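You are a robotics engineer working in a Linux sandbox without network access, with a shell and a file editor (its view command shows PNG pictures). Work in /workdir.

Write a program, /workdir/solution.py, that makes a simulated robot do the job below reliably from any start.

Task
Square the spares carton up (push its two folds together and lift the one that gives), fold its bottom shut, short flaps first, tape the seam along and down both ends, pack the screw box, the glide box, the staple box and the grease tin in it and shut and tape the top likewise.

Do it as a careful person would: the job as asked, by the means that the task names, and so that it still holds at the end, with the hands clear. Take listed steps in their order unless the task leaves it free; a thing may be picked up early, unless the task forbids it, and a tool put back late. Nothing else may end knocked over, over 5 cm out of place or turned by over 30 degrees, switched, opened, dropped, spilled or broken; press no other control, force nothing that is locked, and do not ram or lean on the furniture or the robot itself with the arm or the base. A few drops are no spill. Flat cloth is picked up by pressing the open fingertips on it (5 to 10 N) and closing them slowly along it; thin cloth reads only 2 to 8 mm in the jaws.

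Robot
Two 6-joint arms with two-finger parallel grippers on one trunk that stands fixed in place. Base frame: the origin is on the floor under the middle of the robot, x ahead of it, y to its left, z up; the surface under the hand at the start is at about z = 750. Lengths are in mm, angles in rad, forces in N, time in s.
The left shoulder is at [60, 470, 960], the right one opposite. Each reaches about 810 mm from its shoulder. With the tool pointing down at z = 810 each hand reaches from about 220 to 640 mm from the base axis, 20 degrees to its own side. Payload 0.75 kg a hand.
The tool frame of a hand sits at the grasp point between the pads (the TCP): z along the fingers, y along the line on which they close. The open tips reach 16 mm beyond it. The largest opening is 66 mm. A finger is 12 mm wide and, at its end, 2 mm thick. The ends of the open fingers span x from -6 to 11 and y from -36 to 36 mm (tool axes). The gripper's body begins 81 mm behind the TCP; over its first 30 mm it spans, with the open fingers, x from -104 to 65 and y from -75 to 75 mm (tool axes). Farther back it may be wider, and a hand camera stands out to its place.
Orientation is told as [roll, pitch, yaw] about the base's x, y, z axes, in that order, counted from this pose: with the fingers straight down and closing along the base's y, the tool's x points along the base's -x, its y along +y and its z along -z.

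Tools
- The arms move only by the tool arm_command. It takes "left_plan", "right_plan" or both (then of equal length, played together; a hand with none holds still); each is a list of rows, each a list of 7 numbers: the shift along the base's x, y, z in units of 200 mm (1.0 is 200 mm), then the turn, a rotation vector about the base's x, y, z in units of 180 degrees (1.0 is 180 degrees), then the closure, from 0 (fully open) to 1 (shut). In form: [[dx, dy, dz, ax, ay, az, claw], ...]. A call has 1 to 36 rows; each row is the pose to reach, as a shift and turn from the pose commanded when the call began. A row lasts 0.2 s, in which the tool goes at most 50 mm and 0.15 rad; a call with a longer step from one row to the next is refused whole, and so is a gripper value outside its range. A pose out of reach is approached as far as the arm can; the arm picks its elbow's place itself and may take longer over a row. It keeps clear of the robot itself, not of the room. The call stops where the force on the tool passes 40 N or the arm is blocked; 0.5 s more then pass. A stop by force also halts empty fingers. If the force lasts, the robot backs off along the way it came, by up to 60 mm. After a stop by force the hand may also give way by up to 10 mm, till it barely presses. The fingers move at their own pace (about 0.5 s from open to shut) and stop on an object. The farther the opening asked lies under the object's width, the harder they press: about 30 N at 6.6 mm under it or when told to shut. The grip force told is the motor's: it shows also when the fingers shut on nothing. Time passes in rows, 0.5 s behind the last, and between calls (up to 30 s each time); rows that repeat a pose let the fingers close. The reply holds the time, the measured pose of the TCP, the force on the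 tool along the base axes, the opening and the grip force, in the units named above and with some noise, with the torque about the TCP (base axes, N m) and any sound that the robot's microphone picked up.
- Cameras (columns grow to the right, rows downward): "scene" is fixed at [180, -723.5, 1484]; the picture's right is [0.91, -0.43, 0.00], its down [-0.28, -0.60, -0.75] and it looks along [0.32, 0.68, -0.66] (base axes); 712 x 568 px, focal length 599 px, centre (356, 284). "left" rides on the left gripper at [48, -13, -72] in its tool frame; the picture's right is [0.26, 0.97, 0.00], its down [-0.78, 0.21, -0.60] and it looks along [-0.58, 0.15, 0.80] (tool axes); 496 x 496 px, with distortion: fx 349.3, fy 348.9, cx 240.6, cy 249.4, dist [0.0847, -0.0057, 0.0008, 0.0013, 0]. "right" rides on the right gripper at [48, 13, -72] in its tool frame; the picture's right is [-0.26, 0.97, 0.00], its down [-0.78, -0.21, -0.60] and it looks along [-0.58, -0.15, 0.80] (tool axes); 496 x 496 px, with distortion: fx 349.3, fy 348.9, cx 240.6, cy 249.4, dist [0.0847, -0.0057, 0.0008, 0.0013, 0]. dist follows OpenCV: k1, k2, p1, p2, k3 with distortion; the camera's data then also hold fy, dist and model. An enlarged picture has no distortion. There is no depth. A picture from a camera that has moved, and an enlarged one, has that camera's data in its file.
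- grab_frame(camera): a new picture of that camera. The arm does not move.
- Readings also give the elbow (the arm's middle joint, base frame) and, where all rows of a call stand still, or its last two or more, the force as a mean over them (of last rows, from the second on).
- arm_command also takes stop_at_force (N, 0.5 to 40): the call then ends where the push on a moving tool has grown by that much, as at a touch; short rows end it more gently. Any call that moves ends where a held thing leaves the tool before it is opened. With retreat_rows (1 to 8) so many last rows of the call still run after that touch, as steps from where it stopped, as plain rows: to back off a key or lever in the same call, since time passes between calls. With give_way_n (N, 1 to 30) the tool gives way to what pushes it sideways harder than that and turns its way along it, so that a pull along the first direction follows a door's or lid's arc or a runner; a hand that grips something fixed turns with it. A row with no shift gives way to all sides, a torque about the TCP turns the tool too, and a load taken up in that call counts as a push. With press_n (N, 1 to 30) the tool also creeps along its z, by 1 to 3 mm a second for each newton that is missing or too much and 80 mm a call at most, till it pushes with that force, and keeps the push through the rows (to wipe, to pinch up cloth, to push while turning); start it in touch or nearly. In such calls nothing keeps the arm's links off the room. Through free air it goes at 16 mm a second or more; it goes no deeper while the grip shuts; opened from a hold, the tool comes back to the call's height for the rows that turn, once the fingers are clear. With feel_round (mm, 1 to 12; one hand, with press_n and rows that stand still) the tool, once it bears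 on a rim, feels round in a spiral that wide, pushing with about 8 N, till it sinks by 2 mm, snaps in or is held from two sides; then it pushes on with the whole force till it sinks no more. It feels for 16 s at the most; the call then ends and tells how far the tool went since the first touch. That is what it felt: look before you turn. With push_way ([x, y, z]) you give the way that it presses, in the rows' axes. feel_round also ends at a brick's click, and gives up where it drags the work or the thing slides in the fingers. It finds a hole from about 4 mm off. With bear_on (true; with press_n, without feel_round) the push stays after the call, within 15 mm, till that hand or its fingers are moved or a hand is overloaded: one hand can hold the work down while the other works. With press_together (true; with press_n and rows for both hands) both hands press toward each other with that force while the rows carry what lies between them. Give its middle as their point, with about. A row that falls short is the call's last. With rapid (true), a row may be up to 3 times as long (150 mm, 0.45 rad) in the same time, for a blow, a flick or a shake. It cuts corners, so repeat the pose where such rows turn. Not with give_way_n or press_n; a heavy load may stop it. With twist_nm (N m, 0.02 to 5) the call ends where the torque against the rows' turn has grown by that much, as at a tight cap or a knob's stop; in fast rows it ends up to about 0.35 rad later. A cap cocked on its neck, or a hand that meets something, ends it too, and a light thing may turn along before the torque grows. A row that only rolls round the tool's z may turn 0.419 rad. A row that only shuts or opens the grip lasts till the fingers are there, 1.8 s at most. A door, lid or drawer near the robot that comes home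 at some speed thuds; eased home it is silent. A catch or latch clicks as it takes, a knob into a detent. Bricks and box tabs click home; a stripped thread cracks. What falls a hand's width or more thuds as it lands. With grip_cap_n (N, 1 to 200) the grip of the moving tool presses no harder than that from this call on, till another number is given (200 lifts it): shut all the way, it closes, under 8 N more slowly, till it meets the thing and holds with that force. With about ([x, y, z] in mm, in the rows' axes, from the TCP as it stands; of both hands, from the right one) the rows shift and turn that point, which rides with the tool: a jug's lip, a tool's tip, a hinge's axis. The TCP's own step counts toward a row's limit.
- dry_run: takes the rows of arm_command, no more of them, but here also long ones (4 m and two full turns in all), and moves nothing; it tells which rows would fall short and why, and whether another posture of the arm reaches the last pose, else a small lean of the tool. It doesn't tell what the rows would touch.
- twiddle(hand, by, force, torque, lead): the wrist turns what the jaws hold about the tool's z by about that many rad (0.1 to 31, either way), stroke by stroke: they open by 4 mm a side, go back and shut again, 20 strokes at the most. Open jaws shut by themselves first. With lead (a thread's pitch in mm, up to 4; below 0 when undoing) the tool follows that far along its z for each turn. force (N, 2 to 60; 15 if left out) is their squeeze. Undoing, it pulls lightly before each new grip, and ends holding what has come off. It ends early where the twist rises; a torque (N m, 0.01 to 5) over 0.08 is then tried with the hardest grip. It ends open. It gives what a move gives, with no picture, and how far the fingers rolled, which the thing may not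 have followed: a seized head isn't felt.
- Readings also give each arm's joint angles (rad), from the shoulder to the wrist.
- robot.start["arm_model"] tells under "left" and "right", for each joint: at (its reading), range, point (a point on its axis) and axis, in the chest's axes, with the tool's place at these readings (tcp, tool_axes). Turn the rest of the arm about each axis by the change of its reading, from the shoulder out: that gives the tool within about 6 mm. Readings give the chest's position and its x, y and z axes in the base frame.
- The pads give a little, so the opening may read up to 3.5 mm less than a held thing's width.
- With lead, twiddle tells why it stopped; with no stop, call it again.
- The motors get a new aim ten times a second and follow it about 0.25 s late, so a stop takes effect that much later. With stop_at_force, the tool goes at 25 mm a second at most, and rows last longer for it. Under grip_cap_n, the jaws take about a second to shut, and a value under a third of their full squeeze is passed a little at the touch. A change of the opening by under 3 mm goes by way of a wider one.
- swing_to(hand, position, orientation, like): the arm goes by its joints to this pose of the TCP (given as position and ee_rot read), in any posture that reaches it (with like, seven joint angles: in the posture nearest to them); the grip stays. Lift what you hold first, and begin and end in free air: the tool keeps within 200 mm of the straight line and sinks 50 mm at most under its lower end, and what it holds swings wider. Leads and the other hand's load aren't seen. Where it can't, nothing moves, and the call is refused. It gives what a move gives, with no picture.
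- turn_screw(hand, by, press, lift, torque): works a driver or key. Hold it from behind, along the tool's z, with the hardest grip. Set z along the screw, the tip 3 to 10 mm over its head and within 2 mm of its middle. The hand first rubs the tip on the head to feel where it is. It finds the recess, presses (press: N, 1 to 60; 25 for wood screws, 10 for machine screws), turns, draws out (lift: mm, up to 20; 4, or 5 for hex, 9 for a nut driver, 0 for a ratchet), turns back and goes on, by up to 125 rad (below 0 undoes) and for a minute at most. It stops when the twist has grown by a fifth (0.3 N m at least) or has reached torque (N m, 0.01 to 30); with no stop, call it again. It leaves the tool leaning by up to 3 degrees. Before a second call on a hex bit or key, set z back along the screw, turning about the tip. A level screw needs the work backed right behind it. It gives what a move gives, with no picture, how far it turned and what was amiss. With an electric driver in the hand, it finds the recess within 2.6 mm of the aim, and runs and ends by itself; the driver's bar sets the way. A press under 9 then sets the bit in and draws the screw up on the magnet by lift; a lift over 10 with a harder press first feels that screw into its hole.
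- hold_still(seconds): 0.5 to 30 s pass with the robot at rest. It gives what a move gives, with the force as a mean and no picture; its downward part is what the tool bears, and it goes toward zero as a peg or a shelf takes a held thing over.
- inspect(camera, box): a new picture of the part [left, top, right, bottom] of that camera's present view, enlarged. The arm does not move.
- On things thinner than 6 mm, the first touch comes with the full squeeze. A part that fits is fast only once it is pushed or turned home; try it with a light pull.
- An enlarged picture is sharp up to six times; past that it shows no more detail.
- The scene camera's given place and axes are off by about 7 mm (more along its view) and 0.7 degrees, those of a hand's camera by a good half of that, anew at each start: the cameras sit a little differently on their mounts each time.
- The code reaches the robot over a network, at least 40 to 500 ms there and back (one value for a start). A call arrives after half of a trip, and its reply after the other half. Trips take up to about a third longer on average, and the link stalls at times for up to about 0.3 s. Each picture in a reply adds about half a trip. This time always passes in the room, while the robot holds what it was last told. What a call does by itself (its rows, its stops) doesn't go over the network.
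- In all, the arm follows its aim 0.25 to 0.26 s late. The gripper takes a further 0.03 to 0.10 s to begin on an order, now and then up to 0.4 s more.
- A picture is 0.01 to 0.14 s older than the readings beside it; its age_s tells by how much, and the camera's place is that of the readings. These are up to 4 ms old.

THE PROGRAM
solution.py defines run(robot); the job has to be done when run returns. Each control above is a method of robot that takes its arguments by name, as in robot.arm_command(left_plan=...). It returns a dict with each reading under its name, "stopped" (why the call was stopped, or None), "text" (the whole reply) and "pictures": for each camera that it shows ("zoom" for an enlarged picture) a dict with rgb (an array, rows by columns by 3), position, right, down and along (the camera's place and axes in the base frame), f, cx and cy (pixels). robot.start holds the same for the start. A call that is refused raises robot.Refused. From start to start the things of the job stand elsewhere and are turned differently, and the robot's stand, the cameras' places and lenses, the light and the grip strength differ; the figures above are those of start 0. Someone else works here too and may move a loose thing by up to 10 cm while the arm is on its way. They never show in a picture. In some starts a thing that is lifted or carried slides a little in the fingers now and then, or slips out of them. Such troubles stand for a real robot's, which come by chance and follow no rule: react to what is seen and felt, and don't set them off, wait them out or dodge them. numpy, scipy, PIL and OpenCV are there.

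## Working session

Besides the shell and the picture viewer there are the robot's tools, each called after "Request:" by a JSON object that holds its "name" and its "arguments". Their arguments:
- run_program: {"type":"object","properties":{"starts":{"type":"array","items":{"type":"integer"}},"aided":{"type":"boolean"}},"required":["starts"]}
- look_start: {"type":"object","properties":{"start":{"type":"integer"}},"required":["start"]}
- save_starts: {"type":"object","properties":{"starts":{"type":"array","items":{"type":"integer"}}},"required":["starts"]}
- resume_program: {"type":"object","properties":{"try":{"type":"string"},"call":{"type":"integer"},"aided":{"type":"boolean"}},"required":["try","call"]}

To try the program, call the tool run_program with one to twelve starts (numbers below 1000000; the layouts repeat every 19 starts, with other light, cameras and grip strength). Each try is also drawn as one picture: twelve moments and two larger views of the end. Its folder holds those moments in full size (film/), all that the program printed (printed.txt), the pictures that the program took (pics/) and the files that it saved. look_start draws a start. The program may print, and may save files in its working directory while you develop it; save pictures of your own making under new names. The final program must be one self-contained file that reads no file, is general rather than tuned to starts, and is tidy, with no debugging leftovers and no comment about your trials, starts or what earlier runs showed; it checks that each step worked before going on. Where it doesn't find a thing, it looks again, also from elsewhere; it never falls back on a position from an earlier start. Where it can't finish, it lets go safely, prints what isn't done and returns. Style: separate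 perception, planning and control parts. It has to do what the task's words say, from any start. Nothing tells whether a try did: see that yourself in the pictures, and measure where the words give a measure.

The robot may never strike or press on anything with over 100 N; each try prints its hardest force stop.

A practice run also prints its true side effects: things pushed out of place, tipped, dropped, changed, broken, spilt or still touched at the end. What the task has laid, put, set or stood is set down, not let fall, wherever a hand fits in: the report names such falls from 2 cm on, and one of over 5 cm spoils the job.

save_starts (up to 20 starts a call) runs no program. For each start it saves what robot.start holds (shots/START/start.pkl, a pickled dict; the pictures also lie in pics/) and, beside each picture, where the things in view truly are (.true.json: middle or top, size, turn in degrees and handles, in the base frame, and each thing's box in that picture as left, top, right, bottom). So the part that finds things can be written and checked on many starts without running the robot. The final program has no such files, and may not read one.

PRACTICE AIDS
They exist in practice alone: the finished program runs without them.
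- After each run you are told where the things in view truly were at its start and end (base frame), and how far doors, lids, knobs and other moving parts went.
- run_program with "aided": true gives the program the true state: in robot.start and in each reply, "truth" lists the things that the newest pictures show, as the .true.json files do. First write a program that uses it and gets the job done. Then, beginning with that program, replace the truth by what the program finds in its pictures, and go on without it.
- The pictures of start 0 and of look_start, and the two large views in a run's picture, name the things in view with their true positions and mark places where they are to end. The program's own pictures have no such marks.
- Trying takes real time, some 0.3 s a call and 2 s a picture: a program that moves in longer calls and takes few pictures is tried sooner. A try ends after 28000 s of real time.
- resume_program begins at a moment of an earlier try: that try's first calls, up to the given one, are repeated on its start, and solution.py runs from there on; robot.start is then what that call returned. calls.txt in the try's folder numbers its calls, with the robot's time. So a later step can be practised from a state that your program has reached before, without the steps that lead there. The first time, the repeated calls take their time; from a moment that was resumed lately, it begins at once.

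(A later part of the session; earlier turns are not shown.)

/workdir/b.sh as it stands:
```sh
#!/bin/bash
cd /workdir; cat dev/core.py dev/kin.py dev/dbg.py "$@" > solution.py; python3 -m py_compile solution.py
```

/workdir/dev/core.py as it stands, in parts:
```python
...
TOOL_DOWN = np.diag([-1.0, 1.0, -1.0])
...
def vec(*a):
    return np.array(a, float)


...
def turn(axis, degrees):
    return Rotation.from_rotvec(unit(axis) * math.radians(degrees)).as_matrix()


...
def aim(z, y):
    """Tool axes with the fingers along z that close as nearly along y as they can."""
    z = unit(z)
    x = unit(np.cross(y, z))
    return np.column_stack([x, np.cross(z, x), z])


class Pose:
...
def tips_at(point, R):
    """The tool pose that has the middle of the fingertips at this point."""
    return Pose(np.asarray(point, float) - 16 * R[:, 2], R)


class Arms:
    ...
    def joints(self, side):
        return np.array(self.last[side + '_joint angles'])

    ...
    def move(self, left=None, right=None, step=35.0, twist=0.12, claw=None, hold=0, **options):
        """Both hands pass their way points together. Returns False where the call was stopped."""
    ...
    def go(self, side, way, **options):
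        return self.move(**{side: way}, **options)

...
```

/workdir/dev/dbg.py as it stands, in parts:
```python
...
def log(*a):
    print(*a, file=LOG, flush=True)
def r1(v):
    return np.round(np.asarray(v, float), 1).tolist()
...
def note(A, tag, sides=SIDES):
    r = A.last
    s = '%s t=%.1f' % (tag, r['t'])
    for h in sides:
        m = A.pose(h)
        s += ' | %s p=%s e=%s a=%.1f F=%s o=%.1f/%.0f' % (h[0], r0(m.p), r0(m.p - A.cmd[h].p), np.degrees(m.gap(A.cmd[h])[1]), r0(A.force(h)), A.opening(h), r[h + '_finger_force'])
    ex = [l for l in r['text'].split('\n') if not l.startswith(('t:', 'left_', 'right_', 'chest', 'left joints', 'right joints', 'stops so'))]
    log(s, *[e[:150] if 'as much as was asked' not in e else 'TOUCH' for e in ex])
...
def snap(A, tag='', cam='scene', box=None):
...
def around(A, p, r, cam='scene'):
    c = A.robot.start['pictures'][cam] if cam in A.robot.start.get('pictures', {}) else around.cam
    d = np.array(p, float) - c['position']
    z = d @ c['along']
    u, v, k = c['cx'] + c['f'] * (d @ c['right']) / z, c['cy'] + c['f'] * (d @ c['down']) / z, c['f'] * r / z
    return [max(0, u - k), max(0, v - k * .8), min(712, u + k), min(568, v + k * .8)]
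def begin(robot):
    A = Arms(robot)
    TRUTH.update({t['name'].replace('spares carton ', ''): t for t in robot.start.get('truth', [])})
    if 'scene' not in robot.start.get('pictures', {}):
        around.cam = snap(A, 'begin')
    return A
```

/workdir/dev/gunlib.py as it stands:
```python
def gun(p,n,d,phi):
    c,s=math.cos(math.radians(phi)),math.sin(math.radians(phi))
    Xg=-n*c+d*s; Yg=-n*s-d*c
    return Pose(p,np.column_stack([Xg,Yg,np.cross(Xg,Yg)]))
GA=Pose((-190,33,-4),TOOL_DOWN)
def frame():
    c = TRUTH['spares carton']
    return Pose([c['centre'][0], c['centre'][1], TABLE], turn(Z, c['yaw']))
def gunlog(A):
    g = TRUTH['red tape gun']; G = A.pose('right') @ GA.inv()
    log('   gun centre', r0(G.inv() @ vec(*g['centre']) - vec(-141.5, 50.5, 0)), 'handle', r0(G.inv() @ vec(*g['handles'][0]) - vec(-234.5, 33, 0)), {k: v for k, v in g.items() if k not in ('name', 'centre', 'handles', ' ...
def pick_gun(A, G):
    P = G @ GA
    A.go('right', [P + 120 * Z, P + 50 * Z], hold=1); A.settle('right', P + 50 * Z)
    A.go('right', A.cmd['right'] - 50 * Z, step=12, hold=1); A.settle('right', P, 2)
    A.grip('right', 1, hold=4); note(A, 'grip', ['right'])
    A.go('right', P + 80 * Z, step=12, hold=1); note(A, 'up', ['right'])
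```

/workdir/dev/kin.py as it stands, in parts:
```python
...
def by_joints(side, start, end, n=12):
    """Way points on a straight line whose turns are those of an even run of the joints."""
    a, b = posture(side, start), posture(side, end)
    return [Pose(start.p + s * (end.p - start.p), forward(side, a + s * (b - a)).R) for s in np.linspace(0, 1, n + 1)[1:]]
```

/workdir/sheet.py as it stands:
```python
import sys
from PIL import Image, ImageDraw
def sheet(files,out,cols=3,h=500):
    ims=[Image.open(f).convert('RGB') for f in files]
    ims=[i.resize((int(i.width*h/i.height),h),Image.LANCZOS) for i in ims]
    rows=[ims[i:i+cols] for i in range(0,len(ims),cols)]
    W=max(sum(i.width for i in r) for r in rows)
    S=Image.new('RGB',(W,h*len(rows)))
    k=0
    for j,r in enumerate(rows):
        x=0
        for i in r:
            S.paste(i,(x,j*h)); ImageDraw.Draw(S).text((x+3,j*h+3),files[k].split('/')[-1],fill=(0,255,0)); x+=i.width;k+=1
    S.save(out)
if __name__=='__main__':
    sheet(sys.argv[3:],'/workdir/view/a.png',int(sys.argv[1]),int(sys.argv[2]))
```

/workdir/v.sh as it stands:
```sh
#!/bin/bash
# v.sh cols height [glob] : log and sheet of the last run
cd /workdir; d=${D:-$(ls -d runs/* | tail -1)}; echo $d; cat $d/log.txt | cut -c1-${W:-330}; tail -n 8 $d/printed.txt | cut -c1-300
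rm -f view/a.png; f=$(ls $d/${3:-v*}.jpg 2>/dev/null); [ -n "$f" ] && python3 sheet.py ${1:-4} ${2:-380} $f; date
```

View /workdir/view/a.png

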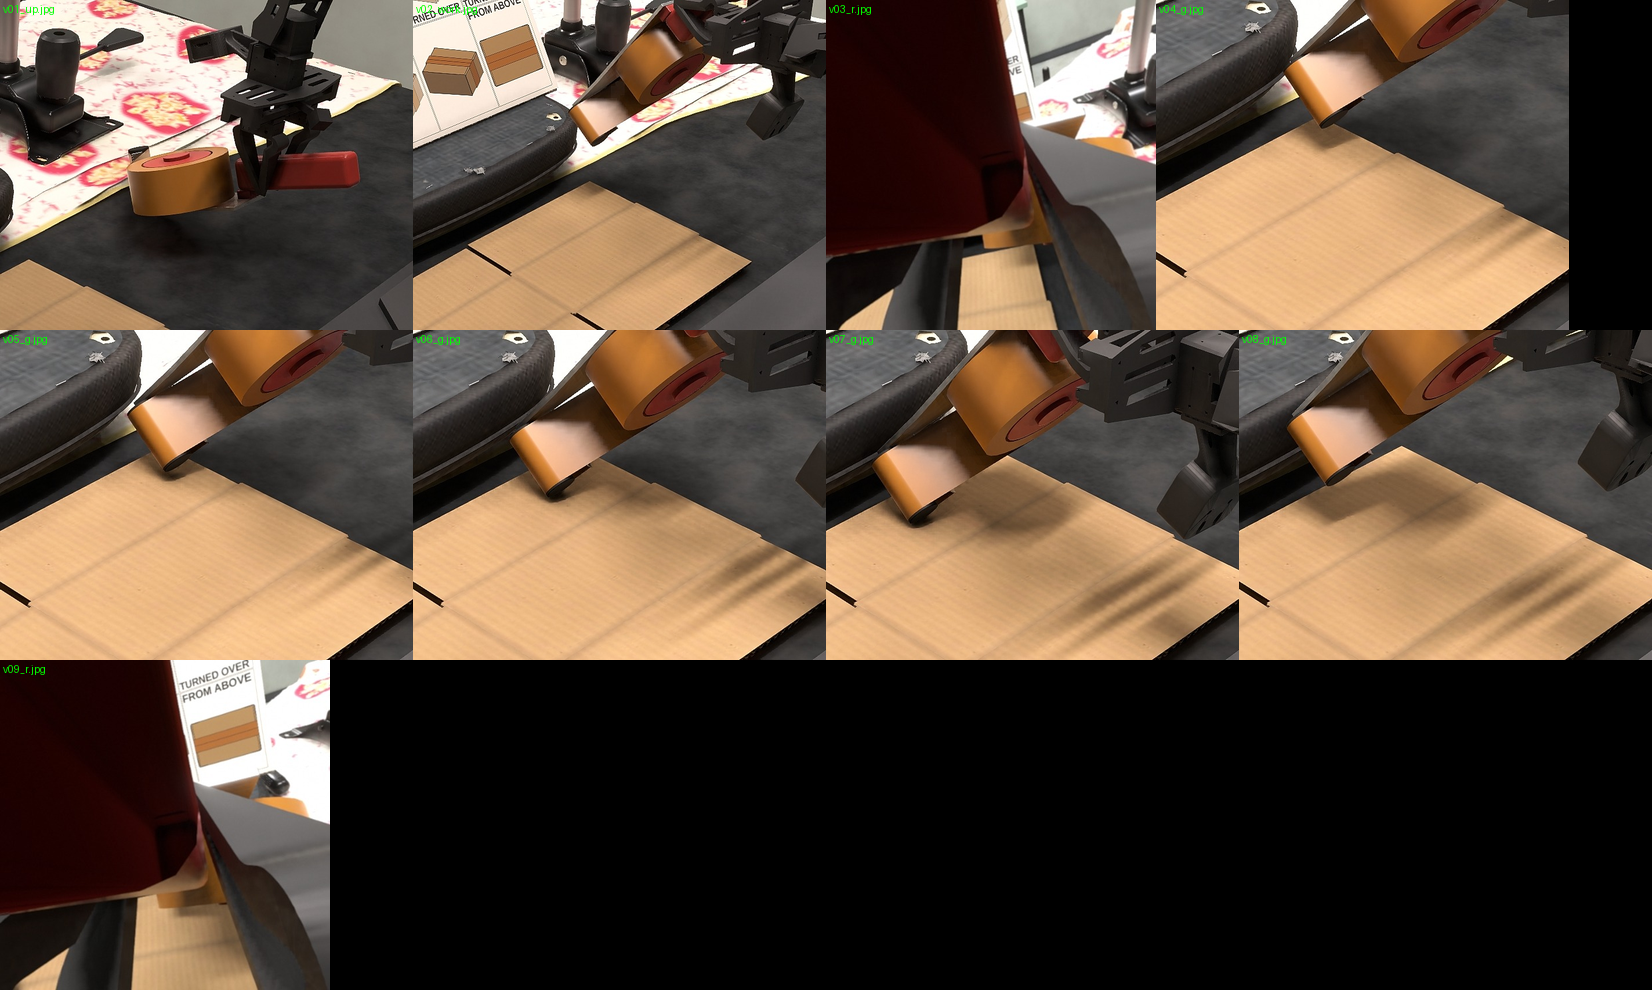

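```bash
cd /workdir
python3 - <<'E'
s=open('dev/gunlib.py').read()
s=s.replace("GA=Pose((-190,33,-4),TOOL_DOWN)","GA=Pose((-190,33,-6),turn(Y,-35)@TOOL_DOWN)\nGP=Pose((-190,33,-6),turn(Y,-31)@TOOL_DOWN)")
s=s.replace("P = G @ GA\n","P = G @ GP\n")
open('dev/gunlib.py','w').write(s)
E
cat > dev/e5.py <<'E'
def run(robot):
    A = begin(robot)
    C = frame(); u, v = C.R[:, 0], C.R[:, 1]
    G = Pose((550.5, -580.5, 779))
    pick_gun(A, G); snap(A, 'up', box=around(A, G.p - vec(140, -50, -50), 220)); gunlog(A)
    A.go('right', Pose((370, -480, 1060), A.cmd['right'].R))
    W = lambda x, z, ph: gun(vec(x, -240, z), Z, -X, ph) @ GA
    A.go('right', by_joints('right', A.cmd['right'], W(460, 880, 0))); note(A, 'work', ['right']); log(r1(A.joints('right')))
    box = around(A, vec(379, -260, 860), 230)
    snap(A, 'work', box=box); gunlog(A)
    L = lambda a, b, z, t=35: tips_at(C @ vec(a, b, z), turn(v, -t) @ aim(-Z, -v))
    A.move([L(-20, 0, 150), L(-20, 0, 40)], W(460, 795, 0), hold=1)
    A.move(L(-20, 0, -5), step=8, hold=2)
    box = around(A, vec(379, -240, 800), 140)
    for x, z in ((460, 775), (460, 760), (420, 760), (360, 760), (360, 810), (330, 830)):
        A.go('right', W(x, z, 0), step=8, hold=2); note(A, 'x%d z%d' % (x, z), ['right']); snap(A, 'g', box=box); gunlog(A)
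E
./b.sh dev/gunlib.py dev/e5.py
```

```text
(no output)
```

Request:
{"name": "run_program", "arguments": {"starts": [17], "aided": true}}

```text
start 17: the program ran to its end; ended at 49 s after 26 calls; force stops 0; side effects: carton left is still touched; tape gun is still touched; picture: runs/021_start17/film.png
truly, at the start (base frame, mm): spares carton middle [379.0, -100.0, 752.0], turned -90.0 degrees; screw box middle [328.0, 226.0, 771.0], turned -90.0 degrees; spares carton inside top [337.0, -100.0, 828.0], turned -90.0 degrees; glide box middle [432.0, 134.0, 781.0], turned -90.0 degrees; staple box middle [330.0, 134.0, 768.0], turned -90.0 degrees; grease tin middle [432.0, 226.0, 774.0], turned -90.0 degrees; picking tray middle [380.0, 180.0, 757.0], turned -90.0 degrees; spares carton left bottom flap middle [297.0, -65.0, 758.0], turned to 0.0 degrees (shut 90.0, open 0.0); spares carton front bottom flap middle [293.0, -100.0, 752.0], turned to 0.0 degrees (shut 90.0, open 0.0); spares carton left wall middle [379.0, -65.0, 758.0], turned to 2.0 degrees (shut 90.0, open 0.0); spares carton back bottom flap middle [293.0, -250.0, 761.0], turned to 0.0 degrees (shut 90.0, open 0.0); spares carton back wall middle [379.0, -250.0, 761.0], turned to 178.0 degrees (shut 90.0, open 0.0); spares carton left top flap middle [462.0, -65.0, 758.0], turned to 0.0 degrees (shut 90.0, open 0.0); spares carton right bottom flap middle [297.0, -285.0, 754.0], turned to -0.0 degrees (shut 90.0, open 0.0); spares carton front top flap middle [466.0, -100.0, 752.0], turned to 0.0 degrees (shut 90.0, open 0.0); screw middle [586.0, 24.0, 821.0], turned -90.0 degrees
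truly, at the end (base frame, mm): spares carton middle [382.0, -105.0, 752.0], turned -91.0 degrees; screw box middle [328.0, 226.0, 771.0], turned -90.0 degrees; spares carton inside top [340.0, -104.0, 828.0], turned -91.0 degrees; glide box middle [432.0, 134.0, 781.0], turned -90.0 degrees; staple box middle [330.0, 134.0, 768.0], turned -90.0 degrees; grease tin middle [432.0, 226.0, 774.0], turned -90.0 degrees; spares carton left wall middle [383.0, -70.0, 758.0], turned to 2.0 degrees (shut 90.0, open 0.0); spares carton left top flap middle [465.0, -70.0, 758.0], turned to 0.0 degrees (shut 90.0, open 0.0); red tape gun middle [375.0, -248.0, 958.0], turned 174.0 degrees; spares carton left bottom flap middle [300.0, -69.0, 758.0], turned to 0.0 degrees (shut 90.0, open 0.0); spares carton front top flap middle [469.0, -106.0, 752.0], turned to 0.1 degrees (shut 90.0, open 0.0); spares carton front bottom flap middle [296.0, -104.0, 752.0], turned to 0.1 degrees (shut 90.0, open 0.0); spares carton back wall middle [381.0, -255.0, 761.0], turned to 178.0 degrees (shut 90.0, open 0.0); spares carton back top flap middle [467.0, -256.0, 761.0], turned to 0.0 degrees (shut 90.0, open 0.0); spares carton back bottom flap middle [295.0, -254.0, 761.0], turned to 0.5 degrees (shut 90.0, open 0.0); screw middle [586.0, 24.0, 821.0], turned -90.0 degrees
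truly, parts that move: spares carton left bottom flap turns from 90 (shut) to 0 (open) degrees: 0 at the start, 0 to 0 on the way, 0 at the end; spares carton front bottom flap turns from 90 (shut) to 0 (open) degrees: 0 at the start, 0 to 0.1 on the way, 0.1 at the end; spares carton left wall turns from 90 (shut) to 0 (open) degrees: 2 at the start, 2 to 2 on the way, 2 at the end; spares carton back bottom flap turns from 90 (shut) to 0 (open) degrees: 0 at the start, 0 to 0.5 on the way, 0.5 at the end; spares carton back wall turns from 90 (shut) to 0 (open) degrees: 178 at the start, 178 to 178 on the way, 178 at the end; spares carton left top flap turns from 90 (shut) to 0 (open) degrees: 0 at the start, 0 to 0 on the way, 0 at the end; spares carton right bottom flap turns from 90 (shut) to 0 (open) degrees: -0 at the start, -0 to -0 on the way, -0 at the end; spares carton front top flap turns from 90 (shut) to 0 (open) degrees: 0 at the start, 0 to 0.1 on the way, 0.1 at the end
```

```bash
cd /workdir; W=400 ./v.sh 4 330 | grep -v snap
```

```text
runs/021_start17
grip t=13.8 | r p=360,-547,773 e=-2,1,6 a=1.4 F=-1,1,6 o=22.4/28
up t=16.5 | r p=351,-544,850 e=-10,4,-3 a=2.5 F=3,2,-10 o=21.7/28
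   gun centre 8,-11,2 handle 7,-6,5 {'yaw': -1.0, 'tilt': 9} M [-0.2, 0.2, -0.2]
work t=24.9 | r p=492,-238,1062 e=-1,-4,-8 a=2.3 F=-13,-2,-7 o=21.7/28
[0.2, 0.3, 0.0, 1.5, 0.9, 1.3, 1.6]
   gun centre 7,3,1 handle 6,2,8 {'yaw': 93.0, 'tilt': 93} M [-0.2, -0.1, -0.1]
x460 z775 t=34.3 | r p=488,-229,981 e=-5,5,16 a=2.5 F=-2,-2,14 o=21.7/28
   gun centre 7,2,3 handle 7,2,8 {'yaw': 110.0, 'tilt': 94} M [-0.0, 0.7, 0.2]
x460 z760 t=36.4 | r p=488,-224,980 e=-5,10,30 a=3.2 F=-7,-3,25 o=21.7/28
   gun centre 6,1,5 handle 6,2,7 {'yaw': 120.0, 'tilt': 94} M [-0.0, 1.0, 0.3]
x420 z760 t=39.1 | r p=458,-232,970 e=4,2,20 a=4.1 F=9,2,17 o=21.6/28
   gun centre 8,1,4 handle 7,3,7 {'yaw': 123.0, 'tilt': 93} M [0.0, 0.8, 0.2]
x360 z760 t=42.5 | r p=396,-234,958 e=3,0,8 a=5.0 F=9,1,7 o=22.7/28
   gun centre 8,-6,8 handle 6,9,5 {'yaw': 179.0, 'tilt': 88} M [0.2, 0.9, 0.2]
x360 z810 t=45.6 | r p=390,-237,988 e=-3,-3,-12 a=2.6 F=1,1,-12 o=22.8/28
   gun centre 8,-5,4 handle 6,9,7 {'yaw': 177.0, 'tilt': 90} M [0.0, -0.1, -0.3]
x330 z830 t=48.3 | r p=365,-236,1015 e=2,-2,-5 a=2.0 F=11,3,-6 o=22.8/28
   gun centre 8,-5,4 handle 5,9,7 {'yaw': 174.0, 'tilt': 90} M [0.1, -0.1, -0.2]
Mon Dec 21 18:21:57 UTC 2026
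```

View /workdir/view/a.png

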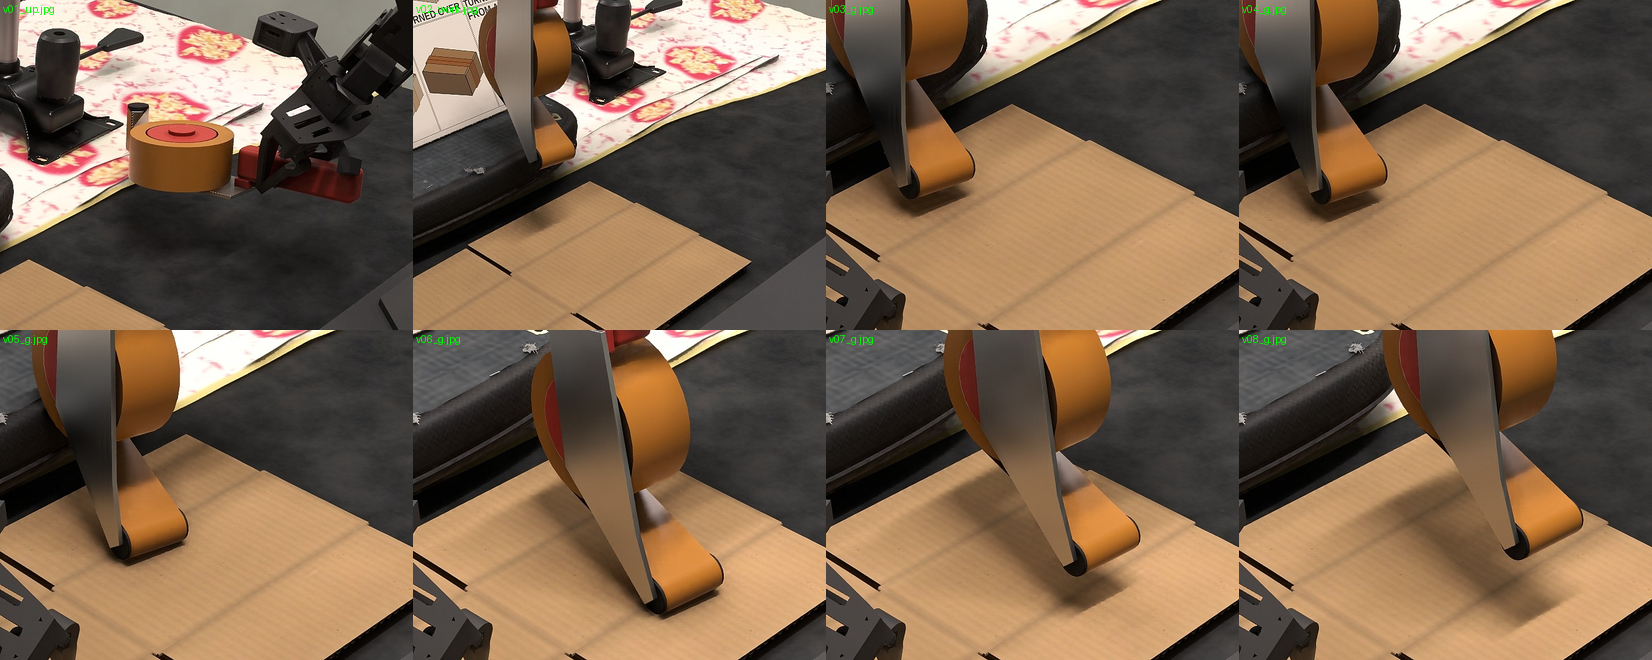

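```bash
cd /workdir && ls dev runs && cat b.sh v.sh
```

```text
dev:
core.py
dbg.py
e1.py
e2.py
e3.py
e4.py
e5.py
gunlib.py
kin.py

runs:
002_start4
003_start4
004_start17
005_start17
006_start17
007_start17
008_start14
009_start17
010_start17
011_start17
012_start17
013_start16
014_start17
015_start17
016_start16
017_start16
018_start16
019_start16
020_start17
021_start17
#!/bin/bash
cd /workdir; cat dev/core.py dev/kin.py dev/dbg.py "$@" > solution.py; python3 -m py_compile solution.py
#!/bin/bash
# v.sh cols height [glob] : log and sheet of the last run
cd /workdir; d=${D:-$(ls -d runs/* | tail -1)}; echo $d; cat $d/log.txt | cut -c1-${W:-330}; tail -n 8 $d/printed.txt | cut -c1-300
rm -f view/a.png; f=$(ls $d/${3:-v*}.jpg 2>/dev/null); [ -n "$f" ] && python3 sheet.py ${1:-4} ${2:-380} $f; date
```

```bash
cd /workdir && cat dev/core.py dev/kin.py dev/dbg.py dev/gunlib.py
```

```text
import math
import numpy as np
import cv2
from scipy.spatial.transform import Rotation

X, Y, Z = np.eye(3)
TABLE = 750.0
TOOL_DOWN = np.diag([-1.0, 1.0, -1.0])
SIDES = ('left', 'right')


def vec(*a):
    return np.array(a, float)


def unit(v):
    return np.asarray(v, float) / np.linalg.norm(v)


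def turn(axis, degrees):
    return Rotation.from_rotvec(unit(axis) * math.radians(degrees)).as_matrix()


def rotvec(R):
    return Rotation.from_matrix(R).as_rotvec()


def aim(z, y):
    """Tool axes with the fingers along z that close as nearly along y as they can."""
    z = unit(z)
    x = unit(np.cross(y, z))
    return np.column_stack([x, np.cross(z, x), z])


class Pose:
    def __init__(self, p=(0, 0, 0), R=np.eye(3)):
        self.p, self.R = np.array(p, float), np.array(R, float)

    def __matmul__(self, other):
        if isinstance(other, Pose):
            return Pose(self.p + self.R @ other.p, self.R @ other.R)
        return np.asarray(other, float) @ self.R.T + self.p

    def __add__(self, shift):
        return Pose(self.p + shift, self.R)

    def __sub__(self, shift):
        return Pose(self.p - shift, self.R)

    def inv(self):
        return Pose(-self.R.T @ self.p, self.R.T)

    def turned(self, axis, degrees, about):
        Q = turn(axis, degrees)
        return Pose(about + Q @ (self.p - about), Q @ self.R)

    def toward(self, other, s):
        Q = Rotation.from_rotvec(s * rotvec(other.R @ self.R.T)).as_matrix()
        return Pose(self.p + s * (other.p - self.p), Q @ self.R)

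    def gap(self, other):
        return np.linalg.norm(other.p - self.p), np.linalg.norm(rotvec(other.R @ self.R.T))


def tips_at(point, R):
    """The tool pose that has the middle of the fingertips at this point."""
    return Pose(np.asarray(point, float) - 16 * R[:, 2], R)


class Arms:
    """Keeps the commanded poses and turns way points into rows."""

    def __init__(self, robot):
        self.robot = robot
        self.last = robot.start
        self.cmd = {s: self.pose(s) for s in SIDES}
        self.claw = {s: 0.0 if self.last[s + '_opening'] > 60 else 1.0 for s in SIDES}

    def pose(self, side):
        R = Rotation.from_euler('xyz', self.last[side + '_ee_rot']).as_matrix() @ TOOL_DOWN
        return Pose(self.last[side + '_position'], R)

    def opening(self, side):
        return self.last[side + '_opening']

    def force(self, side):
        return np.array(self.last.get(side + '_mean force', self.last[side + '_ft_force']))

    def joints(self, side):
        return np.array(self.last[side + '_joint angles'])

    def swing(self, side, pose, like=None):
        angles = Rotation.from_matrix(pose.R @ TOOL_DOWN).as_euler('xyz')
        extra = {} if like is None else {'like': [float(q) for q in like]}
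        self.last = self.robot.swing_to(hand=side, position=pose.p.tolist(), orientation=angles.tolist(), **extra)
        self.cmd[side] = self.pose(side) if self.last['stopped'] else pose
        return not self.last['stopped']

    def move(self, left=None, right=None, step=35.0, twist=0.12, claw=None, hold=0, **options):
        """Both hands pass their way points together. Returns False where the call was stopped."""
        ways = {s: [w] if isinstance(w, Pose) else list(w) for s, w in zip(SIDES, (left, right)) if w is not None}
        self.claw.update(claw or {})
        for s in claw or {}:
            ways.setdefault(s, [self.cmd[s]])
        count = max(len(w) for w in ways.values())
        ways = {s: [self.cmd[s]] + w + w[-1:] * (count - len(w)) for s, w in ways.items()}
        rows = {s: [] for s in ways}
        for i in range(count):
            gaps = [w[i].gap(w[i + 1]) for w in ways.values()]
            n = max(1, math.ceil(max(max(d / step, a / twist) for d, a in gaps)))
            for s, w in ways.items():
                rows[s] += [w[i].toward(w[i + 1], (k + 1) / n) for k in range(n)]
        for r in rows.values():
            r += r[-1:] * hold
        total, at = len(next(iter(rows.values()))), 0
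        while at < total:
            n = min(36, total - at)
            for s, r in rows.items():
                n = next((k for k in range(1, n) if self.cmd[s].gap(r[at + k])[1] > 2.9), n)
            plans = {s + '_plan': [self._row(s, q) for q in r[at:at + n]] for s, r in rows.items()}
            self.last = self.robot.arm_command(**plans, **options)
            at += n
            short = any('out of reach' in key for key in self.last)
            for s, r in rows.items():
                self.cmd[s] = self.pose(s) if self.last['stopped'] or short else r[at - 1]
            if self.last['stopped'] or short:
                return False
        return True

    def _row(self, side, pose):
        base = self.cmd[side]
        return [*((pose.p - base.p) / 200).tolist(), *(rotvec(pose.R @ base.R.T) / math.pi).tolist(), self.claw[side]]

    def go(self, side, way, **options):
        return self.move(**{side: way}, **options)

    def grip(self, side, closure, **options):
        return self.move(claw={side: closure}, **options)

    def settle(self, side, pose, tol=1.0, tries=4, axes=(1, 1, 1)):
        """Leads the command past the joints' friction until the reading is at the pose."""
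        for _ in range(tries):
            now = self.pose(side)
            miss, twist = (pose.p - now.p) * axes, rotvec(pose.R @ now.R.T)
            if np.linalg.norm(miss) < tol:
                break
            cmd = self.cmd[side]
            if not self.go(side, Pose(cmd.p + miss, Rotation.from_rotvec(0.7 * twist).as_matrix() @ cmd.R), step=8, hold=1):
                break


SHOULDER = {'left': vec(60, 470, 960), 'right': vec(60, -470, 960)}
UPPER_ARM, FOREARM, HAND = math.hypot(59.5, 300), 300.0, 199.7
JOINT_RANGE = np.array([[-3.05, 3.05], [-1.815, 1.22], [-9, 9], [0.035, 3.1], [-3.05, 3.05], [-1.83, 2.2], [-3.05, 3.05]])


def stretch(side, pose):
    return np.linalg.norm(pose.p - HAND * pose.R[:, 2] - SHOULDER[side])


def posture(side, pose, flipped=False):
    """The joint angles that give this pose with the elbow up, or None where it is out of reach."""
    w = pose.p - HAND * pose.R[:, 2] - SHOULDER[side]
    d = np.linalg.norm(w)
    if d >= UPPER_ARM + FOREARM:
        return None
    bearing, rise = math.atan2(w[1], w[0]), math.asin(w[2] / d)
    upper = rise + math.acos((UPPER_ARM ** 2 + d * d - FOREARM ** 2) / (2 * UPPER_ARM * d))
    fore = math.acos((FOREARM ** 2 + d * d - UPPER_ARM ** 2) / (2 * FOREARM * d)) - rise
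    lean = math.atan2(300, 59.5) - upper
    link = Rotation.from_euler('ZY', [bearing, fore]).as_matrix()
    W = link.T @ np.column_stack([pose.R[:, 2], pose.R[:, 1], -pose.R[:, 0]])
    s = -1 if flipped else 1
    roll, pitch = math.atan2(s * W[1, 0], -s * W[2, 0]), s * math.acos(np.clip(W[0, 0], -1, 1))
    spin = math.atan2(s * W[0, 1], s * W[0, 2])
    m = -1 if side == 'left' else 1
    return vec(m * bearing, lean, 0, fore - lean + math.pi / 2, m * roll, pitch, m * spin)


def leeway(q):
    """How far the nearest joint is from its stop, in rad."""
    return -9.0 if q is None else float(np.min(np.minimum(q - JOINT_RANGE[:, 0], JOINT_RANGE[:, 1] - q)))


def forward(side, q):
    m = -1 if side == 'left' else 1
    base = Rotation.from_euler('ZY', [m * q[0], q[1]])
    fore = base * Rotation.from_euler('y', q[3] - math.pi / 2)
    L = (fore * Rotation.from_euler('XYX', [m * q[4], q[5], m * q[6]])).as_matrix()
    wrist = SHOULDER[side] + base.apply([59.5, 0, 300]) + fore.apply([FOREARM, 0, 0])
    return Pose(wrist + HAND * L[:, 0], np.column_stack([-L[:, 2], L[:, 1], L[:, 0]]))


def by_joints(side, start, end, n=12):
    """Way points on a straight line whose turns are those of an even run of the joints."""
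    a, b = posture(side, start), posture(side, end)
    return [Pose(start.p + s * (end.p - start.p), forward(side, a + s * (b - a)).R) for s in np.linspace(0, 1, n + 1)[1:]]

LOG = open('log.txt', 'w')
def log(*a):
    print(*a, file=LOG, flush=True)
def r1(v):
    return np.round(np.asarray(v, float), 1).tolist()
def r0(v):
    return ','.join('%d' % round(x) for x in v)
def note(A, tag, sides=SIDES):
    r = A.last
    s = '%s t=%.1f' % (tag, r['t'])
    for h in sides:
        m = A.pose(h)
        s += ' | %s p=%s e=%s a=%.1f F=%s o=%.1f/%.0f' % (h[0], r0(m.p), r0(m.p - A.cmd[h].p), np.degrees(m.gap(A.cmd[h])[1]), r0(A.force(h)), A.opening(h), r[h + '_finger_force'])
    ex = [l for l in r['text'].split('\n') if not l.startswith(('t:', 'left_', 'right_', 'chest', 'left joints', 'right joints', 'stops so'))]
    log(s, *[e[:150] if 'as much as was asked' not in e else 'TOUCH' for e in ex])
TRUTH = {}
def snap(A, tag='', cam='scene', box=None):
    r = A.robot.grab_frame(camera=cam) if box is None else A.robot.inspect(camera=cam, box=[int(b) for b in box])
    pic = r['pictures'][cam if box is None else 'zoom']
    snap.n = getattr(snap, 'n', 0) + 1
    cv2.imwrite('v%02d_%s.jpg' % (snap.n, tag), pic['rgb'][:, :, ::-1], [1, 92])
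    now = {t['name'].replace('spares carton ', ''): t for t in r.get('truth', [])}
    TRUTH.update(now)
    s = ' '.join('%s=%g' % (''.join(w[0] for w in n.split()), t['now']) for n, t in sorted(now.items()) if 'now' in t)
    for n in ('spares carton', 'red tape gun'):
        if n in now: s += ' | %s %s y%d t%s' % (n[-3:], r0(now[n]['centre']), now[n]['yaw'], now[n]['tilt'])
    log('  snap', snap.n, tag, s)
    return pic
def around(A, p, r, cam='scene'):
    c = A.robot.start['pictures'][cam] if cam in A.robot.start.get('pictures', {}) else around.cam
    d = np.array(p, float) - c['position']
    z = d @ c['along']
    u, v, k = c['cx'] + c['f'] * (d @ c['right']) / z, c['cy'] + c['f'] * (d @ c['down']) / z, c['f'] * r / z
    return [max(0, u - k), max(0, v - k * .8), min(712, u + k), min(568, v + k * .8)]
def begin(robot):
    A = Arms(robot)
    TRUTH.update({t['name'].replace('spares carton ', ''): t for t in robot.start.get('truth', [])})
    if 'scene' not in robot.start.get('pictures', {}):
        around.cam = snap(A, 'begin')
    return A
def gun(p,n,d,phi):
    c,s=math.cos(math.radians(phi)),math.sin(math.radians(phi))
    Xg=-n*c+d*s; Yg=-n*s-d*c
    return Pose(p,np.column_stack([Xg,Yg,np.cross(Xg,Yg)]))
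GA=Pose((-190,33,-6),turn(Y,-35)@TOOL_DOWN)
GP=Pose((-190,33,-6),turn(Y,-31)@TOOL_DOWN)
def frame():
    c = TRUTH['spares carton']
    return Pose([c['centre'][0], c['centre'][1], TABLE], turn(Z, c['yaw']))
def gunlog(A):
    g = TRUTH['red tape gun']; G = A.pose('right') @ GA.inv()
    log('   gun centre', r0(G.inv() @ vec(*g['centre']) - vec(-141.5, 50.5, 0)), 'handle', r0(G.inv() @ vec(*g['handles'][0]) - vec(-234.5, 33, 0)), {k: v for k, v in g.items() if k not in ('name', 'centre', 'handles', 'size', 'box', 'foot_top_z')}, 'M', r1(A.last['right_moment']))
def pick_gun(A, G):
    P = G @ GP
    A.go('right', [P + 120 * Z, P + 50 * Z], hold=1); A.settle('right', P + 50 * Z)
    A.go('right', A.cmd['right'] - 50 * Z, step=12, hold=1); A.settle('right', P, 2)
    A.grip('right', 1, hold=4); note(A, 'grip', ['right'])
    A.go('right', P + 80 * Z, step=12, hold=1); note(A, 'up', ['right'])
```

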